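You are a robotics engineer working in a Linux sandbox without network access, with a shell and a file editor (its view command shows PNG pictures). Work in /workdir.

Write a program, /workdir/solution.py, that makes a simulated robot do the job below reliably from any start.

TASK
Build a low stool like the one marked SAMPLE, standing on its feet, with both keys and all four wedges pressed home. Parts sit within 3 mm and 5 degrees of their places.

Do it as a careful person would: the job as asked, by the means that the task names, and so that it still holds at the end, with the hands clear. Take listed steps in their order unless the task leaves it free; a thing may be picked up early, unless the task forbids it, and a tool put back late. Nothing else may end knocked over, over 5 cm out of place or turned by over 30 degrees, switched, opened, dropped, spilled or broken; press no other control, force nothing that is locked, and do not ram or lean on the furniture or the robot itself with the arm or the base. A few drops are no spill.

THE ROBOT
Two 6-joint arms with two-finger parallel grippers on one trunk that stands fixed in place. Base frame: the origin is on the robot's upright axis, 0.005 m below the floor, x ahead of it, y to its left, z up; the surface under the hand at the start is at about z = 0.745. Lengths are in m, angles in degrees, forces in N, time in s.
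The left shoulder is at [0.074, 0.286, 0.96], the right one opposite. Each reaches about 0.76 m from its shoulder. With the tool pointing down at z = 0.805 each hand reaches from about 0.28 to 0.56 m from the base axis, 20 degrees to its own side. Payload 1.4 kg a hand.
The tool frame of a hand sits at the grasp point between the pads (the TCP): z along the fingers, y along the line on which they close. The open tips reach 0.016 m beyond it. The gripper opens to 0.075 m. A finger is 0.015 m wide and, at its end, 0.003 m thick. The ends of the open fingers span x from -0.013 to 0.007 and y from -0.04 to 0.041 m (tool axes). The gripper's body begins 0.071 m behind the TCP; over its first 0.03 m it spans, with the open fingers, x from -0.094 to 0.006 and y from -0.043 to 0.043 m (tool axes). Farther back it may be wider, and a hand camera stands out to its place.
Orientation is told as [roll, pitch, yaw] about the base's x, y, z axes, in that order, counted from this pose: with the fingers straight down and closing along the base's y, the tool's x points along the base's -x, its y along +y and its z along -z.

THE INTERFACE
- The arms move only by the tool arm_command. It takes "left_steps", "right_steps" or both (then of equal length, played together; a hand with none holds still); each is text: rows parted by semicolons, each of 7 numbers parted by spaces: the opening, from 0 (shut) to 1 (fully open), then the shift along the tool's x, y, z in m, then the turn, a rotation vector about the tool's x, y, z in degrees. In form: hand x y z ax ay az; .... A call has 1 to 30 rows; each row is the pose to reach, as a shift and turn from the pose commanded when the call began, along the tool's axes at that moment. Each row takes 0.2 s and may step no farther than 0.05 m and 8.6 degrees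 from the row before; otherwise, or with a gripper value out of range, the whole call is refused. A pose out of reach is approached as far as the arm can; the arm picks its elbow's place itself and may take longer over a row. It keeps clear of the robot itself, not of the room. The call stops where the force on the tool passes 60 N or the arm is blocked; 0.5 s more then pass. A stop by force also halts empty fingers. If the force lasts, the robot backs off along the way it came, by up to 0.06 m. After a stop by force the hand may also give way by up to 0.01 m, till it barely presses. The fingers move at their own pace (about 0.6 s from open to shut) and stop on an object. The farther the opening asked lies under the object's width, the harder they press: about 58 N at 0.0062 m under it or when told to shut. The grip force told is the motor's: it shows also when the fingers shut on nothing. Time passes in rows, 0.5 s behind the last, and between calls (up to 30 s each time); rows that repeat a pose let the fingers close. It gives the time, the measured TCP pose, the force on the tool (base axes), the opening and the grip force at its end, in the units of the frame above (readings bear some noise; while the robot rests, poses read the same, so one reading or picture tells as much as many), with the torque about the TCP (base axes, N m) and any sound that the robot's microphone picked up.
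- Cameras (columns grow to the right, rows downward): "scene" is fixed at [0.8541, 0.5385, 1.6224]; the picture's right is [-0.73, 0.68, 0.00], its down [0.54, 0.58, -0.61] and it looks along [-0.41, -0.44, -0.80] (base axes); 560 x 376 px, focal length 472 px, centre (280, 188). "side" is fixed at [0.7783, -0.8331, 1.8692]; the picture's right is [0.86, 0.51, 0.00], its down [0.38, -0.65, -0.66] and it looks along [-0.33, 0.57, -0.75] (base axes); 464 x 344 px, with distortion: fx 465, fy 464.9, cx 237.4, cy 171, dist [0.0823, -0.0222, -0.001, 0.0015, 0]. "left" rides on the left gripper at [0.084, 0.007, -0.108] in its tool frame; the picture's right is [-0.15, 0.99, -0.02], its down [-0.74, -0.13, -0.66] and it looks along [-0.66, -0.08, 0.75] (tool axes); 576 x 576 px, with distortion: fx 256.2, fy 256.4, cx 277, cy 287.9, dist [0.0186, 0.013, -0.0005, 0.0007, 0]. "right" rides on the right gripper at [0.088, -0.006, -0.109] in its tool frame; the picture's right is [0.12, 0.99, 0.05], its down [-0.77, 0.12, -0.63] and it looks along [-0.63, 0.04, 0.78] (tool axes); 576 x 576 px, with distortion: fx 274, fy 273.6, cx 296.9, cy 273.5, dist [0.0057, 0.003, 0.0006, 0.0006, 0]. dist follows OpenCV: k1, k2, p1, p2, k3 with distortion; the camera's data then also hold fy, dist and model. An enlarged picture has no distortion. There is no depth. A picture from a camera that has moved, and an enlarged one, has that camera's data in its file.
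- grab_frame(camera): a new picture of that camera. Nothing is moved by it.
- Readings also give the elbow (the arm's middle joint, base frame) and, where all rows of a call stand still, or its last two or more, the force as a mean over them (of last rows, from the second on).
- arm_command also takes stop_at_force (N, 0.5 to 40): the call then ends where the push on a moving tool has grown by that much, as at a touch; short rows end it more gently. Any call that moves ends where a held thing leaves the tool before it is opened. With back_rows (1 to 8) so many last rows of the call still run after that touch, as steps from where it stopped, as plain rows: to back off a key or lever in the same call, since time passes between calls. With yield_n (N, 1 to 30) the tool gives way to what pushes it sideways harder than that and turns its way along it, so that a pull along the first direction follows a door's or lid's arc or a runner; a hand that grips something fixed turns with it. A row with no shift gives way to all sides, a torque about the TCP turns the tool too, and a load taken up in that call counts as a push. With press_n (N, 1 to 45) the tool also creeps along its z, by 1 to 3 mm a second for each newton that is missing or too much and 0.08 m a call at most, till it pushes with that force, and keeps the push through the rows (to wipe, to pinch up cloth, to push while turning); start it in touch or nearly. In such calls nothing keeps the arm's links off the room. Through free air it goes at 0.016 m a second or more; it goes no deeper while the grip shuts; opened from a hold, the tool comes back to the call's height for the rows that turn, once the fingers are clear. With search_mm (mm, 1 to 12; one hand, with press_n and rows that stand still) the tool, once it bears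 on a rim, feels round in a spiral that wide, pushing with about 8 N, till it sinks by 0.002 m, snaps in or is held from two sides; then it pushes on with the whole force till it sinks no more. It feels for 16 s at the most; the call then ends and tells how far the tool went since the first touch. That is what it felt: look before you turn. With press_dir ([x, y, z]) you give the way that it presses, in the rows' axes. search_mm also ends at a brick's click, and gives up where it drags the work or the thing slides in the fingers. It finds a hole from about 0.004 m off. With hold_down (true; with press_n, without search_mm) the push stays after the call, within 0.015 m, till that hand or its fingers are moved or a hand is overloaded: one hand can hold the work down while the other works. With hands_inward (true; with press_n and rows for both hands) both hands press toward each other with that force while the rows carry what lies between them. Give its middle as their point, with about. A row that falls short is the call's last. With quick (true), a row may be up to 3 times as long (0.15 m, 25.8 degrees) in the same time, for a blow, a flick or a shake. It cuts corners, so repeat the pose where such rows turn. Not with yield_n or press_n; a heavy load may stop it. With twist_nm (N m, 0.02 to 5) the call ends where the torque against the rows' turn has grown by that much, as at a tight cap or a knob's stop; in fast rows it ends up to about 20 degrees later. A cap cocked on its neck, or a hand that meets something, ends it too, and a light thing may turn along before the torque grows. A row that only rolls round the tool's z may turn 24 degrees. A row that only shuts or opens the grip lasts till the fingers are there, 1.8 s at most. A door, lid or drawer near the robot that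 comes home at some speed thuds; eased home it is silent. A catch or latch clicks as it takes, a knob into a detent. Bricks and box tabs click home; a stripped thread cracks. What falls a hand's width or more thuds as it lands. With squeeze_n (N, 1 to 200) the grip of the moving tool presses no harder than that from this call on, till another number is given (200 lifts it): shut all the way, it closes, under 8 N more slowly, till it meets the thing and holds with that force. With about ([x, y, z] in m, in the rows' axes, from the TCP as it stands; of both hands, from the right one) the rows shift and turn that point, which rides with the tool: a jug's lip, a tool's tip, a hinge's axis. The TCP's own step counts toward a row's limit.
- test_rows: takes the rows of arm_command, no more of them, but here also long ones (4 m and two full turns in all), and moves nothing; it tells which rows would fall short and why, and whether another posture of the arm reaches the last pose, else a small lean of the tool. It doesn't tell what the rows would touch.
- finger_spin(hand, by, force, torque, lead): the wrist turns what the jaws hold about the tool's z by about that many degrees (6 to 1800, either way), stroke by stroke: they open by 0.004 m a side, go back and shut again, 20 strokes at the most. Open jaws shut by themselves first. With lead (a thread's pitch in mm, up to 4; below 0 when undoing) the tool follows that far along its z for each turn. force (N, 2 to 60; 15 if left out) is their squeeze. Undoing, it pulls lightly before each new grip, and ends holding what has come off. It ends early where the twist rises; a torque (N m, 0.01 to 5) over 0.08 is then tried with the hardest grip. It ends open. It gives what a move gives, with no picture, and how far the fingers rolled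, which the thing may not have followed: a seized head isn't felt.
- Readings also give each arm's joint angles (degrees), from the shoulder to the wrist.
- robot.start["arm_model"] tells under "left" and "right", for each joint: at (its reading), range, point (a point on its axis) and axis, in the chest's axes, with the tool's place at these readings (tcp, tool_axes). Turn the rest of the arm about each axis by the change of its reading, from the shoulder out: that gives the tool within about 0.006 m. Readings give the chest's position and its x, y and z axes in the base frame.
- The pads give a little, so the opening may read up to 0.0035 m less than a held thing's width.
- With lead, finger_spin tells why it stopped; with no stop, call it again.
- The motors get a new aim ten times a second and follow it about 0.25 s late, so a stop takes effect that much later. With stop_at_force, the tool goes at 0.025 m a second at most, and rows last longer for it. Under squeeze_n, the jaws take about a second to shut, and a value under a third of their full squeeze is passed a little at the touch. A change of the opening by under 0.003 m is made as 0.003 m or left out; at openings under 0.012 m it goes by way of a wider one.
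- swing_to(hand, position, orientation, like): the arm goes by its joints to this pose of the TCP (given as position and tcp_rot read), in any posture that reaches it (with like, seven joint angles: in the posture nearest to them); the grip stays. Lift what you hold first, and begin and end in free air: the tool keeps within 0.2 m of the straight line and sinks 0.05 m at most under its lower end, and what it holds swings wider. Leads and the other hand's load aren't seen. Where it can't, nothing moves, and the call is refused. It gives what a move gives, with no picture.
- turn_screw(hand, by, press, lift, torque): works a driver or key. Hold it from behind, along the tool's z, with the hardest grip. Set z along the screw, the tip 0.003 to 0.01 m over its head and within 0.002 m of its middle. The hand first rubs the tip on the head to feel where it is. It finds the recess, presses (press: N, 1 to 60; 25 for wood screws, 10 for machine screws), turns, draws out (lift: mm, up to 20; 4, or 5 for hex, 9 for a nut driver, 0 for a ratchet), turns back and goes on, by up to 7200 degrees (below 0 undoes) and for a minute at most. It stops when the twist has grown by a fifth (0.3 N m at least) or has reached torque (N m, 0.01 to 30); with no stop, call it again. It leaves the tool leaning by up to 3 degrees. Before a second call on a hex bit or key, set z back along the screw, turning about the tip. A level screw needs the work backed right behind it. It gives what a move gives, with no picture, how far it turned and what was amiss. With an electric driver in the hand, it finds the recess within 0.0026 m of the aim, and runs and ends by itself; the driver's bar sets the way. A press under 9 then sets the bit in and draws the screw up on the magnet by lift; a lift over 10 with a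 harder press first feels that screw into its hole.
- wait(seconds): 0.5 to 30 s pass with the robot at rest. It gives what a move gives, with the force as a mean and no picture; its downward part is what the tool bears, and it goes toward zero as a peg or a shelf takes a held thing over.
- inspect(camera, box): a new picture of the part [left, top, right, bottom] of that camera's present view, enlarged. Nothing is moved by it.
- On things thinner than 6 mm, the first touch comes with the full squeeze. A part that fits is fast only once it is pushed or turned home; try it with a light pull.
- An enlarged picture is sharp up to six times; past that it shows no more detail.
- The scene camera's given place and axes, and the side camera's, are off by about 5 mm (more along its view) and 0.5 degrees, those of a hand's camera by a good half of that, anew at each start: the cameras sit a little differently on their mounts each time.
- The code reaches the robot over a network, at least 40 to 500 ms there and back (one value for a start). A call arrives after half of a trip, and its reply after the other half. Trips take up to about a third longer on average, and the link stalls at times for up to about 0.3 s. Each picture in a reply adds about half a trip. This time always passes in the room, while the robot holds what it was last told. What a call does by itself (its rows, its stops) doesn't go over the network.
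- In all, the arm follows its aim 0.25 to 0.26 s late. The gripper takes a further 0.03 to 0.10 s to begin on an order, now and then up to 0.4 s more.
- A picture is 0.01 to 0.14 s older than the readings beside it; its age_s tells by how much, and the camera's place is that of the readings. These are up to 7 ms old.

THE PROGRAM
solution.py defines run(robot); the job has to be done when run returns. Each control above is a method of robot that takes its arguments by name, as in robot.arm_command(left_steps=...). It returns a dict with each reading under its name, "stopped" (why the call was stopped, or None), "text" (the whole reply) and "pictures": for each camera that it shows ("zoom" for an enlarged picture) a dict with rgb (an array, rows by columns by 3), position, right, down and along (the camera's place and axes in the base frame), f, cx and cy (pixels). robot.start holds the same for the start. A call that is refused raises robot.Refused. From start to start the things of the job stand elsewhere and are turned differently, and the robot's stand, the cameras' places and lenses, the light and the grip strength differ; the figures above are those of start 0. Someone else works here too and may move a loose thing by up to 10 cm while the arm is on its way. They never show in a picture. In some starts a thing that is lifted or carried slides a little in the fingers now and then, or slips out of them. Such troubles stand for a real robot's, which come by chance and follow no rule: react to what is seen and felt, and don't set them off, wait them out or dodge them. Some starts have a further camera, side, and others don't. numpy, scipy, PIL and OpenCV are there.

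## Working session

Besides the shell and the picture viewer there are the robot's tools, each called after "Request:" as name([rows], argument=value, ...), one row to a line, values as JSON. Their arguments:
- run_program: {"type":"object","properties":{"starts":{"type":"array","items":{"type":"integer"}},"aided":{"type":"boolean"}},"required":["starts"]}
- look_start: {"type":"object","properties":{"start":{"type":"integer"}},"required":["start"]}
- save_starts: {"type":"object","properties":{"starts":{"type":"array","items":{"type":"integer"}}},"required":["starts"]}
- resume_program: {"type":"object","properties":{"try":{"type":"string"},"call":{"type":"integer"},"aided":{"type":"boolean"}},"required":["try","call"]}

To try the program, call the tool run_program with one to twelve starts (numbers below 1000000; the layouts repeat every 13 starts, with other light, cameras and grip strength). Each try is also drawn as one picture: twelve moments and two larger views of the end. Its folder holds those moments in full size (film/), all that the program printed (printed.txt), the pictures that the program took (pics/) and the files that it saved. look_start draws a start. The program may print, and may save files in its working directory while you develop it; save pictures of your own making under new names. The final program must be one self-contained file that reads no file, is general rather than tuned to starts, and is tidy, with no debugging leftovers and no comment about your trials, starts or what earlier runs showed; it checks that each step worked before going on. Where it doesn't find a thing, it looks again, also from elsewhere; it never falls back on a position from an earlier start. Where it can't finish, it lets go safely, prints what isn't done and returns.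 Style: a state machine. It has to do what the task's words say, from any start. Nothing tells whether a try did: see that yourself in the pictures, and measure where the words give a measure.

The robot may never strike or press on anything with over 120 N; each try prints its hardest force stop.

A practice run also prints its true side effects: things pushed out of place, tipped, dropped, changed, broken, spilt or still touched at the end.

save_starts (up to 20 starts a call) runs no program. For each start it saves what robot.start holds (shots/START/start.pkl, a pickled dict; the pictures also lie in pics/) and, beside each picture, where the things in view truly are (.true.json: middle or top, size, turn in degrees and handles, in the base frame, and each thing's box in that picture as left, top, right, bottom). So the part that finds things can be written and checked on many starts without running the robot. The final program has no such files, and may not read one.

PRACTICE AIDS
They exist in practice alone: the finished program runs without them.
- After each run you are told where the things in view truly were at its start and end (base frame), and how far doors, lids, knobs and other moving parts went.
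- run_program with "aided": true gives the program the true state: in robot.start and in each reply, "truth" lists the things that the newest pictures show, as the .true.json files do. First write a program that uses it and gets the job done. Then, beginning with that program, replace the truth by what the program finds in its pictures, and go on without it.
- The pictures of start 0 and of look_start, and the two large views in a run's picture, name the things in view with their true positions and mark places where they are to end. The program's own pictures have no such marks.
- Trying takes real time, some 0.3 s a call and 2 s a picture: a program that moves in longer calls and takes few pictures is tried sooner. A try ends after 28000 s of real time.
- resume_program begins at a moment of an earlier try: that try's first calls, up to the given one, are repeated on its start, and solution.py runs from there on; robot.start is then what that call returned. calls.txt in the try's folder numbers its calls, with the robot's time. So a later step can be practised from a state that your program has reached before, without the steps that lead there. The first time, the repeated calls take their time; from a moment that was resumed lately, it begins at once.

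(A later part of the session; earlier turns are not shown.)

```bash
cd /workdir && cat src/a_base.py src/b_shape.py src/c_parts.py
```

```text
import collections
import itertools
import math

import cv2
import numpy as np
from scipy.spatial import ConvexHull
from scipy.spatial.transform import Rotation

# ----------------------------------------------------------------------------
# Poses (4 x 4 matrices) and arm kinematics
# ----------------------------------------------------------------------------

HANDS = ("left", "right")
X, Y, Z = np.eye(3)
DOWN = np.diag([-1.0, 1.0, -1.0])


def rot(axis, degrees):
    return Rotation.from_rotvec(np.radians(degrees) * np.asarray(axis, float)).as_matrix()


def pose(p=(0, 0, 0), R=None):
    T = np.eye(4)
    T[:3, 3] = p
    if R is not None:
        T[:3, :3] = R
    return T


HALF_TURN = pose(R=rot(Z, 180))


def flat_pose(x, y, z, yaw):
    return pose((x, y, z), rot(Z, yaw))


def inv(T):
    return pose(-T[:3, :3].T @ T[:3, 3], T[:3, :3].T)


def apply(T, points):
    return np.asarray(points, float) @ T[:3, :3].T + T[:3, 3]


def shifted(T, shift):
    return pose(T[:3, 3] + shift, T[:3, :3])


def lifted(T, height):
    """A pose, or a stack of them, raised by a height."""
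    return pose(height * Z) @ T


def rotvec(R):
    return Rotation.from_matrix(R[:3, :3]).as_rotvec()


def turned(vector):
    return Rotation.from_rotvec(vector).as_matrix()


def angle_between(A, B):
    cosine = (np.trace(A[:3, :3].T @ B[:3, :3]) - 1) / 2
    return math.degrees(math.acos(min(1.0, max(-1.0, cosine))))


def distance(A, B):
    return float(np.linalg.norm(A[:3, 3] - B[:3, 3]))


def yaw_of(T):
    return math.degrees(math.atan2(T[1, 0] - T[0, 1], T[0, 0] + T[1, 1]))


def tilt_of(T):
    return math.degrees(math.acos(min(1.0, max(-1.0, T[2, 2]))))


def wrap(degrees, period=360.0):
    return (degrees + period / 2) % period - period / 2


def unit(v):
    return np.asarray(v, float) / max(np.linalg.norm(v), 1e-12)


def blend(A, B, t):
    R = A[:3, :3] @ turned(t * rotvec(A[:3, :3].T @ B[:3, :3]))
    return pose((1 - t) * A[:3, 3] + t * B[:3, 3], R)


# ----------------------------------------------------------------------------
# Solids made of convex pieces
# ----------------------------------------------------------------------------


def box(x0, x1, y0, y1, z0, z1):
    return np.array(list(itertools.product((x0, x1), (y0, y1), (z0, z1))), float)


def loft(*levels):
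    """A convex piece through rectangles, each given as (x0, x1, y0, y1, z)."""
    return np.array([(x, y, z) for x0, x1, y0, y1, z in levels for x in (x0, x1) for y in (y0, y1)], float)


def mirrored(pieces, axis):
    return pieces + [piece * (1 - 2 * axis) for piece in pieces]


class Shape:
    """A solid given in millimetres, kept in metres, with its planes and its creases."""

    def __init__(self, pieces, spacing=0.005, creases=True):
        self.pieces = [np.asarray(piece, float) / 1000 for piece in pieces]
        self.corners = corners = np.vstack(self.pieces)
        self.low, self.high = corners.min(0), corners.max(0)
        self.middle = (self.low + self.high) / 2
        self.radius = float(np.linalg.norm(corners - self.middle, axis=1).max())
        faces = [self._faces(piece) for piece in self.pieces]
        most = max(len(planes) for planes in faces)
        self.planes = np.array([np.vstack([planes] + [planes[-1:]] * (most - len(planes))) for planes in faces])
        borders = [border for piece, planes in zip(self.pieces, faces) for border in self._borders(piece, planes)]
        self.edges = np.array(self._creases(borders) if creases else [border[:2] for border in borders])
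        points = [np.linspace(a, b, int(np.linalg.norm(b - a) / spacing) + 2) for a, b in self.edges]
        self.points = np.unique(np.vstack(points).round(4), axis=0)

    @staticmethod
    def _faces(piece):
        equations = ConvexHull(piece).equations
        return equations[np.unique(equations.round(6) + 0.0, axis=0, return_index=True)[1]]

    def gap(self, points):
        """Roughly how far points lie outside the solid; negative inside."""
        return (np.tensordot(points, self.planes[..., :3], (-1, -1)) + self.planes[..., 3]).max(-1).min(-1)

    @staticmethod
    def _borders(piece, planes):
        """The edges of a convex piece, each with the normal of one face beside it."""
        on = np.abs(piece @ planes[:, :3].T + planes[:, 3]) < 1e-7
        for i, j in itertools.combinations(range(len(piece)), 2):
            if np.linalg.norm(piece[j] - piece[i]) >= 0.002 and np.sum(on[i] & on[j]) >= 2:
                yield piece[i], piece[j], planes[on[i] & on[j]][0, :3]

    def _creases(self, borders):
        """Those stretches of the pieces' edges where the whole solid's surface bends."""
        creases, taken = [], np.zeros((0, 3))
        ring = np.radians(np.arange(0, 360, 10) + 3.0)
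        for start, end, u in borders:
            along = end - start
            length = np.linalg.norm(along)
            count = int(length / 0.001) + 1
            points = start + np.outer((np.arange(count) + 0.5) / count, along)
            probes = 1e-4 * (np.outer(np.cos(ring), u) + np.outer(np.sin(ring), np.cross(along / length, u)))
            solid = np.sum(self.gap(points[:, None] + probes) < 0, axis=1)
            keep = (solid != len(ring) // 2) & (solid < len(ring))
            if len(taken):
                keep &= np.linalg.norm(points[:, None] - taken, axis=2).min(1) > 0.00052
            for a, b in np.flatnonzero(np.diff(np.r_[0, keep, 0])).reshape(-1, 2):
                if (b - a) * length / count >= 0.002:
                    creases.append((start + along * a / count, start + along * b / count))
                    taken = np.vstack([taken, points[a:b]])
        return creases

    def cast(self, origin, rays):
        """For rays from one origin: the multiple of each that meets the solid, and the normal there."""
        slope = np.tensordot(rays, self.planes[..., :3], (-1, -1))
        slope[np.abs(slope) < 1e-12] = 1e-12
        t = -(self.planes[..., :3] @ origin + self.planes[..., 3]) / slope
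        entries = np.where(slope < 0, t, -np.inf)
        enter, leave = entries.max(-1), np.where(slope > 0, t, np.inf).min(-1)
        enter[(enter >= leave) | (enter <= 0)] = np.inf
        rows, piece = np.arange(len(rays)), enter.argmin(1)
        return enter[rows, piece], self.planes[piece, entries[rows, piece].argmax(-1), :3]


Solid = collections.namedtuple("Solid", "shape size T")


def least_gaps(points, poses, shape, size, limit):
    """For each pose, how near the points come to a shape when that pose carries them into its frame."""
    moved = (points @ poses[:, :3, :3].transpose(0, 2, 1) + poses[:, None, :3, 3]) / size
    rough = np.maximum(shape.low - moved, moved - shape.high).max(-1)
    which, point = np.nonzero(rough * size < limit)
    result = np.full(len(poses), limit)
    if len(which):
        np.minimum.at(result, which, size * np.maximum(shape.gap(moved[which, point]), rough[which, point]))
    return result


def clearances(mover, obstacles, limit):
    """For a solid with a stack of poses, the gap to the nearest obstacle at each pose, up to a limit."""
    shape, size, poses = mover
    result = np.full(len(poses), float(limit))
    centres = poses[:, :3, :3] @ (shape.middle * size) + poses[:, :3, 3]
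    for other, other_size, T in obstacles:
        local = (centres - T[:3, 3]) @ T[:3, :3]
        outside = np.maximum(np.maximum(other.low * other_size - local, local - other.high * other_size), 0)
        near = np.flatnonzero(np.sum(outside ** 2, axis=1) < (shape.radius * size + limit) ** 2)
        if len(near):
            relative = inv(T) @ poses[near]
            result[near] = np.minimum.reduce([
                result[near],
                least_gaps(shape.points * size, relative, other, other_size, limit),
                least_gaps(other.points * other_size, np.linalg.inv(relative), shape, size, limit)])
    return result


def heights(mover):
    """The lowest point of a solid at each of its poses."""
    shape, size, poses = mover
    return (poses[:, 2, :3] @ shape.corners.T * size).min(1) + poses[:, 2, 3]


# ----------------------------------------------------------------------------
# The stool's parts, the racks and the robot, in millimetres at scale 1.
# In the stool's frame x runs along the stretcher, y across and z up from the bench.
# ----------------------------------------------------------------------------


def make_part_shapes():
    def prong(side):
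        levels = ((10, 0.4, 15, 114), (10, 2.4, 15, 127.2), (8, 2.83, 13, 130))
        return loft(*[(-x, x, 34 + side * inner, 34 + side * outer, z) for x, inner, outer, z in levels])

    toe = np.vstack([box(-21, 21, 35.4, 66, 0, 24), box(-21, 21, 82, 82, 0, 12)[:4], [(21, 82, 0), (21, 82, 12)]])
    nose = np.vstack([box(119, 137, -12, 12, 7, 37), [(141, y, z) for y in (-9.2, 9.2) for z in (9.8, 34.2)]])
    stub = loft((-8, 8, -33, 33, -18), (-10, 10, -35, 35, -15), (-10, 10, -35, 35, 0))
    pieces = {
        "foot": mirrored([np.unique(toe, axis=0)], Y) + mirrored([box(10.4, 21, -35.4, 35.4, 0, 24)], X)
        + [box(-10.4, 10.4, -35.4, 35.4, 0, 5)],
        "end": mirrored([box(-10, 10, 12.4, 63, 0, 110), box(-10, 10, 19, 49, 110, 114), prong(1), prong(-1)], Y)
        + [box(-10, 10, -12.4, 12.4, 0, 38.6), box(-10, 10, -12.4, 12.4, 69.4, 110), stub],
        "stretcher": [box(-85, 85, -12, 12, 0, 44)]
        + mirrored([box(85, 103, -12, 12, 7, 37), nose] + mirrored([box(103, 119, 5.4, 12, 7, 37)], Y), X),
        "board": [box(-84.6, 84.6, -28, 28, 0, 18)]
        + mirrored([box(105.4, 140, -28, 28, 0, 18)] + mirrored([box(84.6, 105.4, 15.4, 28, 0, 18)], Y), X),
        "key": [loft((-4.75, 4.75, -5, 5, 0), (-8.75, 8.75, -5, 5, 64))],
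        "wedge": [loft((-9.5, 9.5, -0.65, 0.65, 0), (-9.5, 9.5, -3.63, 3.63, 36))],
        "end rack": [box(-65, 65, -52, 52, 0, 22)],
        "key rack": [box(-95, 95, -47.5, 47.5, 0, 22)],
        "racked ends": mirrored([box(30, 50, -63, 63, 0, 140)], X),
    }
    trestle = [np.vstack(mirrored([toe], Y)) + (95, 0, 0), box(85, 105, -63, 63, 24, 134), box(105, 141, -12, 12, 63, 93),
               loft((105, 114.5, -5, 5, 57), (105, 122.5, -5, 5, 121))]
    seat = [box(-140, 140, 6, 62, 134, 152)] + mirrored([box(85, 105, 19, 49, 152, 154), box(85.5, 104.5, 31, 37, 154, 172)], X)
    pieces["sample"] = mirrored(trestle, X) + mirrored(seat, Y) + [box(-85, 85, -12, 12, 56, 100)]
    return {kind: Shape(solid) for kind, solid in pieces.items()}


SHAPES = make_part_shapes()


def drum(x, radius, z0, z1):
    ring = np.radians(np.arange(22.5, 360, 45))
    return np.array([(x + radius * math.cos(a), radius * math.sin(a), z) for a in ring for z in (z0, z1)])


def finger_shape(side):
    """One finger in tool axes, with its pad at y = 0."""
    levels = [(-4, 0, 2.2, 16), (-25, 0, 6.5, -9), (-44, 0.7, 14, -27), (-64, 1.3, 19.5, -40),
              (-95, 2, 25, -52), (-95, 2, 25, -70)]
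    rings = [(back, 7, side * inner, side * outer, z) for back, inner, outer, z in levels]
    return Shape([loft(a, b) for a, b in zip(rings, rings[1:])], 0.005, creases=False)


def palm_shape(mount):
    """The gripper's body with its camera on a stalk, in tool axes."""
    lens = apply(pose(mount[:3, 3] * 1000, mount[:3, :3]), box(-11, 11, -11, 11, -21, 4))
    _, y, z = lens.mean(0)
    stalk = box(-16, lens[:, 0].mean() - 8, min(y, 0) - 5, max(y, 0) + 5, z - 7, z + 3)
    return Shape([box(-95, 7, -43, 43, -88, -61), box(-94, -70, -18, 18, -107, -88), drum(-44, 32, -198, -88),
                  lens, stalk], 0.01, creases=False)


def link_shapes():
    """Upper arm, forearm and wrist, each in the frame of the joint that drives it."""
    return [Shape(pieces, 0.02, creases=False) for pieces in (
        [box(-40, 40, -45, 45, -40, 300)],
        [box(-92, 36, -42, 42, -38, 70), box(-92, -28, -36, 36, 70, 278)],
        [box(-34, 34, -36, 36, -32, 45), box(-98, -30, -32, 32, 20, 110)])]


def trunk_shape():
    return Shape([box(-110, 160, -450, 450, 815, 900), box(-80, 80, -80, 80, 0, 815), box(-90, 20, -50, 50, 900, 1500)]
                 + mirrored([box(10, 110, 250, 350, 900, 1000)], Y), 0.03, creases=False)
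```

```bash
cd /workdir && cat src/d_vision.py
```

```text
# ----------------------------------------------------------------------------
# Pictures and the scene estimate
# ----------------------------------------------------------------------------


def camera_pose(data):
    u, _, vt = np.linalg.svd(np.column_stack([data["right"], data["down"], data["along"]]))
    return pose(data["position"], u @ vt)


def lookup(image, points):
    """Bilinear values of an image at an array of (column, row) points."""
    grid = points.reshape(len(points), -1, 2).astype(np.float32)
    values = [cv2.remap(image, part, None, cv2.INTER_LINEAR, borderMode=cv2.BORDER_REPLICATE)
              for part in np.array_split(grid, len(grid) // 30000 + 1)]
    return np.concatenate(values).reshape(points.shape[:-1] + image.shape[2:])


class View:
    """A picture without distortion, tied to the node of its camera."""

    def __init__(self, data, camera):
        self.camera = camera
        self.focal = np.array([data["f"], data.get("fy", data["f"])], float)
        self.centre = np.array([data["cx"], data["cy"]], float) - 0.5
        rgb = np.ascontiguousarray(data["rgb"])
        shown = np.full(rgb.shape[:2], 255, np.uint8)
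        if data.get("dist") is not None:
            K = np.array([[self.focal[0], 0, self.centre[0]], [0, self.focal[1], self.centre[1]], [0, 0, 1]])
            rgb, shown = (cv2.undistort(image, K, np.asarray(data["dist"], float)) for image in (rgb, shown))
        self.border = cv2.distanceTransform(np.pad(shown[1:-1, 1:-1] // 255, 1), cv2.DIST_C, 3)
        self.rgb = rgb
        self.size = np.array(rgb.shape[1::-1])
        red, green, blue = np.moveaxis(rgb.astype(np.float32), 2, 0)
        self.colour = np.dstack([(red + green + blue) / 3, 1.5 * (red - green), 0.7 * (green - blue)])
        # High on wood and low on the bench, whatever the exposure and the colour cast.
        self.wood = 3.0 * np.log((red + 25) / (green + 25)) + 0.6 * np.log(red + 25)
        self._slopes = {}

    def project(self, points):
        """Pixels of points given in the camera's own axes."""
        return self.centre + self.focal * points[..., :2] / np.maximum(points[..., 2:], 1e-3)

    def rays(self, pixels):
        return np.concatenate([(pixels - self.centre) / self.focal, np.ones(pixels.shape[:-1] + (1,))], -1)

    def inside(self, pixels, margin=0.0):
        column, row = np.moveaxis(np.clip(pixels, 0, self.size - 1).astype(int), -1, 0)
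        return self.border[row, column] > margin

    def slopes(self, blur):
        """Steps of woodiness and of brightness along columns and rows, at a blur in pixels."""
        if blur not in self._slopes:
            layers = cv2.GaussianBlur(np.dstack([self.wood, np.log(self.colour[..., 0] + 25)]), (0, 0), blur)
            steps = [cv2.Sobel(layers, cv2.CV_32F, dx, 1 - dx, ksize=3) * (2.5 * blur / 8) for dx in (1, 0)]
            self._slopes[blur] = np.dstack(steps)
        return self._slopes[blur]


class Node:
    """A frame in the scene, posed against its parent; with a shape, it is a thing whose place is known."""

    def __init__(self, kind, parent, T, shape=None, stuff=None):
        self.kind, self.parent, self.T, self.shape, self.stuff = kind, parent, T, shape, stuff
        self.slot, self.basis = None, np.eye(6)

    @property
    def tracked(self):
        return self.shape is not None and self.stuff != "robot"

    def world(self):
        return self.T if self.parent is None else self.parent.world() @ self.T

    def chain(self):
        return [self] + ([] if self.parent is None else self.parent.chain())


class Marks:
    """Points on the visible edges of things in one view, as arrays of equal length."""

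    def __init__(self, **arrays):
        self.__dict__.update(arrays)

    def __len__(self):
        return len(self.pixel)

    def __getitem__(self, which):
        return Marks(**{name: values[which] for name, values in self.__dict__.items()})


class Scene:
    """The poses of things, hands and cameras and the parts' scale, with their joint covariance."""

    def __init__(self, scale, scale_spread):
        self.nodes = []
        self.scale = scale
        self.values = np.zeros(1)
        self.cov = np.array([[scale_spread ** 2]])

    # -- bookkeeping ---------------------------------------------------------

    def reserve(self, spreads):
        """Add plain unknowns to the estimate and return their slots."""
        start = len(self.cov)
        self.cov = np.pad(self.cov, (0, len(spreads)))
        self.cov[start:, start:] = np.diag(np.square(spreads))
        self.values = np.pad(self.values, (0, len(spreads)))
        return np.arange(start, len(self.cov))

    @staticmethod
    def spread(millimetres, degrees):
        return np.r_[np.broadcast_to(millimetres, 3) / 1000, np.radians(np.broadcast_to(degrees, 3))]

    def add(self, node, millimetres=None, degrees=None):
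        if millimetres is not None:
            node.slot = self.reserve(self.spread(millimetres, degrees))
        self.nodes.append(node)
        return node

    def loosen(self, node, millimetres, degrees, axes=None):
        """Allow that a node has moved along and about its own axes, or those of some pose."""
        R = np.eye(3) if axes is None else node.world()[:3, :3].T @ axes[:3, :3]
        root = np.kron(np.eye(2), R) * self.spread(millimetres, degrees)
        self.cov[np.ix_(node.slot, node.slot)] += root @ root.T

    def reset(self, node, parent, T, millimetres, degrees, axes=None):
        """Forget what was known of a node and pose it afresh."""
        node.parent, node.T = parent, T
        self.cov[node.slot, :] = self.cov[:, node.slot] = 0
        self.loosen(node, millimetres, degrees, axes)

    def family(self, root):
        return [node for node in self.nodes if root in node.chain()]

    def size_of(self, node):
        return 1.0 if node.stuff == "robot" else self.scale

    def solid(self, node, T=None):
        return Solid(node.shape, self.size_of(node), node.world() if T is None else T)

    def snapshot(self):
        return [node.T for node in self.nodes], self.scale, self.values

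    def restore(self, base, step=None):
        poses, self.scale, self.values = base
        if step is not None:
            self.scale, self.values = self.scale + step[0], self.values + step
        for node, T in zip(self.nodes, poses):
            if step is not None and node.slot is not None:
                twist = node.basis @ step[node.slot]
                T = T @ pose(twist[:3], turned(twist[3:]))
            node.T = T

    def motion(self, node, points):
        """How points fixed to a node move in the world with each unknown."""
        result = np.zeros((len(points), 3, len(self.cov)))
        for link in node.chain():
            if link.slot is not None:
                T = link.world()
                swept = np.cross(T[:3, :3].T, (points - T[:3, 3])[:, None]).transpose(0, 2, 1)
                result[:, :, link.slot] = T[:3, :3] @ link.basis[:3] + swept @ link.basis[3:]
        return result

    def doubt(self, node, other, point=None):
        """The standard deviation, in metres, of a point of one node as seen from another."""
        points = np.array([node.world()[:3, 3] if point is None else point])
        J = (self.motion(node, points) - self.motion(other, points))[0]
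        return math.sqrt(max(np.linalg.eigvalsh(J @ self.cov @ J.T)[-1], 0.0))

    # -- what a view should show ---------------------------------------------

    def cast(self, view, pixels):
        """Depth, index of the thing (-1 for none) and surface normal behind each pixel."""
        camera = view.camera.world()
        rays = view.rays(pixels) @ camera[:3, :3].T
        lengths = np.linalg.norm(rays, axis=1)
        depth, owner = np.full(len(rays), np.inf), np.full(len(rays), -1)
        normal = np.tile(Z, (len(rays), 1))
        for index, node in enumerate(self.nodes):
            if node.shape is None:
                continue
            T, size = node.world(), self.size_of(node)
            offset = apply(T, node.shape.middle * size) - camera[:3, 3]
            reach = offset @ offset - (node.shape.radius * size) ** 2
            near = np.flatnonzero((rays @ offset / lengths > math.sqrt(max(reach, 0))) | (reach < 0))
            if len(near):
                t, n = node.shape.cast(apply(inv(T), camera[:3, 3]) / size, rays[near] @ T[:3, :3] / size)
                first = t < depth[near]
                hit = near[first]
                depth[hit], owner[hit], normal[hit] = t[first], index, n[first] @ T[:3, :3].T
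        return depth, owner, normal

    def marks(self, view, spacing=6.0):
        """Sample the edges that the view should show, with their response to the unknowns."""
        camera = view.camera.world()
        back = inv(camera)
        owner, edge, where, points, heading = [], [], [], [], []
        for index, node in enumerate(self.nodes):
            if not node.tracked:
                continue
            ends = apply(back @ node.world(), node.shape.edges * self.size_of(node))
            pixels = view.project(ends)
            lengths = np.linalg.norm(pixels[:, 1] - pixels[:, 0], axis=1)
            shown = np.all((pixels.max(1) > 0) & (pixels.min(1) < view.size), axis=1) & (ends[..., 2].max(1) > 0.03)
            counts = np.where(shown & (lengths > 3), np.clip(lengths / spacing, 1, 150), 0).astype(int)
            which = np.repeat(np.arange(len(ends)), counts)
            t = (np.arange(len(which)) - np.repeat(np.cumsum(counts) - counts, counts) + 0.5) / counts[which]
            owner.append(np.full(len(which), index))
            edge.append(which)
            where.append(t)
            heading.append(ends[which, 1] - ends[which, 0])
            points.append(ends[which, 0] + t[:, None] * heading[-1])
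        m = Marks(owner=np.concatenate(owner), edge=np.concatenate(edge), where=np.concatenate(where),
                  point=np.vstack(points), heading=np.vstack(heading), pixel=view.project(np.vstack(points)))
        m = m[view.inside(m.pixel, 5) & (m.point[:, 2] > 0.03)]
        m = m[self.cast(view, m.pixel)[0] > m.point[:, 2] - 0.0006]
        m.tangent = view.project(m.point + 1e-3 * m.heading) - m.pixel
        m.tangent /= np.linalg.norm(m.tangent, axis=1, keepdims=True)
        m.normal = m.tangent[:, ::-1] * (-1, 1)
        m = self._classify(view, m)
        world = apply(camera, m.point)
        lens = np.zeros((len(m), 2, 3))
        lens[:, 0, 0], lens[:, 1, 1] = view.focal[:, None] / m.point[:, 2]
        lens[:, :, 2] = -(m.pixel - view.centre) / m.point[:, 2:]
        moved = -self.motion(view.camera, world)
        for index in np.unique(m.owner):
            node, own = self.nodes[index], m.owner == index
            moved[own] += self.motion(node, world[own])
            moved[own, :, 0] = (world[own] - node.world()[:3, 3]) / self.scale
        m.flow = lens @ camera[:3, :3].T @ moved
        m.across = np.einsum("ni,nij->nj", m.normal, m.flow)
        return m

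    def _classify(self, view, m):
        """Keep the marks that part two unlike surfaces; say which side is wood or lit."""
        offsets = np.array([-2.5, -0.4, 0.4, 2.5])[:, None, None]
        depth, owner, normal = self.cast(view, (m.pixel + offsets * m.normal).reshape(-1, 2))
        depth, owner, normal = depth.reshape(4, -1), owner.reshape(4, -1), normal.reshape(4, -1, 3)
        stuff = np.array([node.stuff for node in self.nodes] + ["bench"], object)[owner]
        alike = (owner[:-1] == owner[1:]) & (np.sum(normal[:-1] * normal[1:], axis=2) > 0.9)
        steady = alike | ((owner[:-1] == owner[1:]) & (stuff[1:] == "robot"))
        jump = np.abs(np.minimum(depth[1], 9) - np.minimum(depth[2], 9)) > 0.004
        m.wood = (stuff[2] == "wood") * 1.0 - (stuff[1] == "wood")
        lit = normal[2, :, 2] - normal[1, :, 2]
        m.lit = np.where((stuff[1] == stuff[2]) & ~jump & (np.abs(lit) > 0.5), np.sign(lit), 0.0)
        m.clean = steady[0] & steady[2]
        masked = (stuff == "robot") & (depth < m.point[:, 2])
        return m[(~alike[1] | jump) & ~masked.any(0)]

    # -- coarse search -------------------------------------------------------

    @staticmethod
    def _scores(view, m, shifts, blur):
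        """How well each set of shifted marks lies on steps of the picture."""
        pixels = m.pixel + shifts
        slopes = lookup(view.slopes(blur), pixels)
        across = slopes[..., :2] * m.normal[:, :1] + slopes[..., 2:] * m.normal[:, 1:]
        along = slopes[..., :2] * m.tangent[:, :1] + slopes[..., 2:] * m.tangent[:, 1:]
        outline = across[..., 0] * m.wood
        outline = (outline - 0.5 * np.abs(along[..., 0])) / (np.abs(outline) + np.abs(along[..., 0]) + 0.35)
        crease = np.abs(across[..., 1]) * np.where(across[..., 1] * m.lit < 0, 0.4, 1.0)
        crease = 0.6 * (crease - 0.7 * np.abs(along[..., 1])) / (crease + np.abs(along[..., 1]) + 0.15)
        return np.sum(np.where(m.wood != 0, outline, crease) * view.inside(pixels), axis=1)

    def search(self, view, m, cov):
        """The step of the unknowns, within their covariance, that lays the marks best on the picture."""
        m = m[np.unique(np.linspace(0, len(m) - 1, 260).astype(int))]
        variances, axes = np.linalg.eigh(cov)
        root = axes * np.sqrt(np.maximum(variances, 0))
        _, gains, modes = np.linalg.svd(m.across @ root / math.sqrt(len(m)), full_matrices=False)
        count = min(6, int(np.sum(gains > 0.5)))
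        if count == 0 or gains[0] < 0.9:
            return np.zeros(len(cov))
        gains, basis = gains[:count], root @ modes[:count].T
        flow = (m.flow @ basis).reshape(-1, count).T.astype(np.float32)

        def rate(guesses, blur):
            shifts = (guesses.astype(np.float32) @ flow).reshape(len(guesses), -1, 2)
            return self._scores(view, m, shifts, blur) / len(m) - 0.003 * np.sum(guesses ** 2, axis=1)

        blur = 1.5
        while np.prod(2 * np.round(2.8 * gains / (1.3 * blur)) + 1) > 3000:
            blur *= 2
        reaches = np.round(2.8 * gains / (1.3 * blur)).astype(int)
        grid = np.array(list(itertools.product(*[range(-r, r + 1) for r in reaches])), float)
        order = np.argsort(-rate(grid * 1.3 * blur / gains, blur))
        seeds = []
        for cell in grid[order[:60]]:
            if len(seeds) < 4 and all(np.abs(cell - other).max() > 1 for other in seeds):
                seeds.append(cell)
        guesses = np.array(seeds + [np.zeros(count)]) * 1.3 * blur / gains
        moves = np.vstack([np.zeros(count), np.eye(count), -np.eye(count)]) / gains
        while True:
            for stride in (0.8, 0.8, 0.8, 0.4, 0.4, 0.4):
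                tried = guesses[:, None] + moves * stride * blur
                rates = rate(tried.reshape(-1, count), blur).reshape(len(guesses), -1)
                gain = np.maximum(rates - rates[:, :1], 0)
                merged = guesses + (gain / np.maximum(gain.max(1, keepdims=True), 1e-9)) @ moves * stride * blur
                tried = np.concatenate([tried, merged[:, None]], axis=1)
                rates = np.column_stack([rates, rate(merged, blur)])
                guesses = tried[np.arange(len(guesses)), rates.argmax(1)]
            if blur <= 1.5:
                return basis @ guesses[rates.max(1).argmax()]
            blur /= 2

    # -- fine fit ------------------------------------------------------------

    @staticmethod
    def match(view, m, reach):
        """For each mark, the offset of the likeliest step across it, and how marked that step is."""
        steps = np.arange(-reach - 1.5, reach + 1.6, 0.5)
        line = m.pixel[:, None] + steps[:, None] * m.normal[:, None]
        colour = np.mean([lookup(view.colour, line + k * m.tangent[:, None]) for k in (-2, -1, 0, 1, 2)], axis=0)
        change = colour[:, 4:] + colour[:, 3:-1] - colour[:, 1:-3] - colour[:, :-4]
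        steps = steps[2:-2]
        size = np.linalg.norm(change, axis=2)
        contrast = size / (colour[:, 2:-2, 0] + 30)
        woody = lookup(view.wood, line[:, 4:]) - lookup(view.wood, line[:, :-4])
        sense = np.where(woody * m.wood[:, None] < 0, 0.15, 1.0) * np.where(change[..., 0] * m.lit[:, None] < 0, 0.4, 1.0)
        peak = np.pad((size[:, 1:-1] >= size[:, :-2]) & (size[:, 1:-1] > size[:, 2:]), ((0, 0), (1, 1)))
        strength = peak * sense * contrast ** 2 / (contrast ** 2 + 0.2 ** 2)
        best = np.clip((strength * np.exp(-0.5 * (steps / (0.5 * reach)) ** 2)).argmax(1), 1, len(steps) - 2)
        rows = np.arange(len(m))
        before, at, after = (size[rows, best + k] for k in (-1, 0, 1))
        fraction = np.clip(0.5 * (before - after) / np.minimum(before - 2 * at + after, -1e-6), -0.5, 0.5)
        return steps[best] + 0.5 * fraction, strength[rows, best]

    def _weights(self, view, m, strength):
        """The information of each mark; marks along one edge share their errors."""
        _, line, counts = np.unique(m.owner * 1000 + m.edge, return_inverse=True, return_counts=True)
        variance = 0.3 ** 2 + (0.00012 * view.focal[0] / m.point[:, 2]) ** 2
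        return strength * np.where(m.clean, 1.0, 0.25) / variance / np.maximum(counts[line] / 3, 1)

    def _solve(self, views, base, step, reaches, skip=()):
        """Iterate the fit from a step; return the new step and the information gained."""
        for reach in reaches:
            self.restore(base, step)
            rows = []
            for view in views:
                m = self.marks(view)
                m = m[~np.isin(m.owner, skip)]
                if len(m):
                    offset, strength = self.match(view, m, reach)
                    rows.append((m.across, offset, self._weights(view, m, strength)))
            if not rows:
                return step, np.zeros_like(self.cov)
            J, offset, weight = (np.concatenate(column) for column in zip(*rows))
            target = offset + J @ step
            for width in (0.5 * reach, 0.35 * reach, 0.25 * reach):
                robust = weight / (1 + ((target - J @ step) / max(width, 0.7)) ** 2) ** 2
                information = J.T @ (J * robust[:, None])
                step = self.cov @ np.linalg.solve(np.eye(len(step)) + information @ self.cov, J.T @ (robust * target))
        return step, information

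    def agreement(self, views):
        """For each thing in view: the share of its marks that lie on a step, and their number."""
        tally = {}
        for view in views:
            m = self.marks(view)
            if len(m):
                offset, strength = self.match(view, m, 3.0)
                slack = np.maximum(1.0, 0.0003 * view.focal[0] / m.point[:, 2])
                good = (np.abs(offset) < slack) & (strength > 0.2)
                weight = np.where(m.wood != 0, 1.0, 0.4) * np.where(m.clean, 1.0, 0.4)
                for index in np.unique(m.owner):
                    own = m.owner == index
                    tally[index] = tally.get(index, 0) + np.array([weight[own] @ good[own], weight[own].sum()])
        return {self.nodes[index]: (good / total, total) for index, (good, total) in tally.items()}

    def fit(self, views):
        """Update the estimate from pictures taken at one moment; return the agreement of each thing."""
        base, step, cov = self.snapshot(), np.zeros(len(self.cov)), self.cov.copy()
        for view in views:
            step, cov = self._lock_on(view, base, step, cov)
        step, information = self._solve(views, base, step, (5.0, 3.0))
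        self.restore(base, step)
        report = self.agreement(views)
        doubted = [self.nodes.index(node) for node, (share, _) in report.items() if share < 0.45]
        if doubted:
            step, information = self._solve(views, base, step, (3.0,), doubted)
            self.restore(base, step)
        cov = self.cov @ np.linalg.inv(np.eye(len(step)) + information @ self.cov)
        self.cov = (cov + cov.T) / 2
        return report

    def _lock_on(self, view, base, step, cov):
        """Search for all things together, then for one after the other, each narrowing the next search."""
        self.restore(base, step)
        m = self.marks(view)
        if len(m) < 8:
            return step, cov
        own = [node.slot for node in view.camera.chain() if node.slot is not None]
        shared = np.concatenate(own)
        camera_only = cov[:, shared] @ np.linalg.pinv(cov[np.ix_(shared, shared)], hermitian=True) @ cov[shared]
        jump = self.search(view, m, camera_only)
        if jump.any():
            step = step + jump
            cov = self._narrowed(cov, m.across, 1 / (len(m) * 4.0 ** 2 / 6))
            self.restore(base, step)
            m = self.marks(view)
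        start = step
        things, counts = np.unique(m.owner, return_counts=True)
        for index in things[np.argsort(-counts)]:
            part = m[m.owner == index]
            part.pixel = part.pixel + part.flow @ (step - start)
            if len(part) < 6:
                continue
            jump = self.search(view, part, cov)
            if jump.any():
                if self._scores(view, part, (part.flow @ jump)[None], 1.5)[0] > 0.2 * len(part):
                    step = step + jump
                    cov = self._narrowed(cov, part.across, 1 / (len(part) * 1.5 ** 2 / 6))
        return step, cov

    @staticmethod
    def _narrowed(cov, J, weight):
        cov = cov @ np.linalg.inv(np.eye(len(cov)) + weight * J.T @ J @ cov)
        return (cov + cov.T) / 2
```

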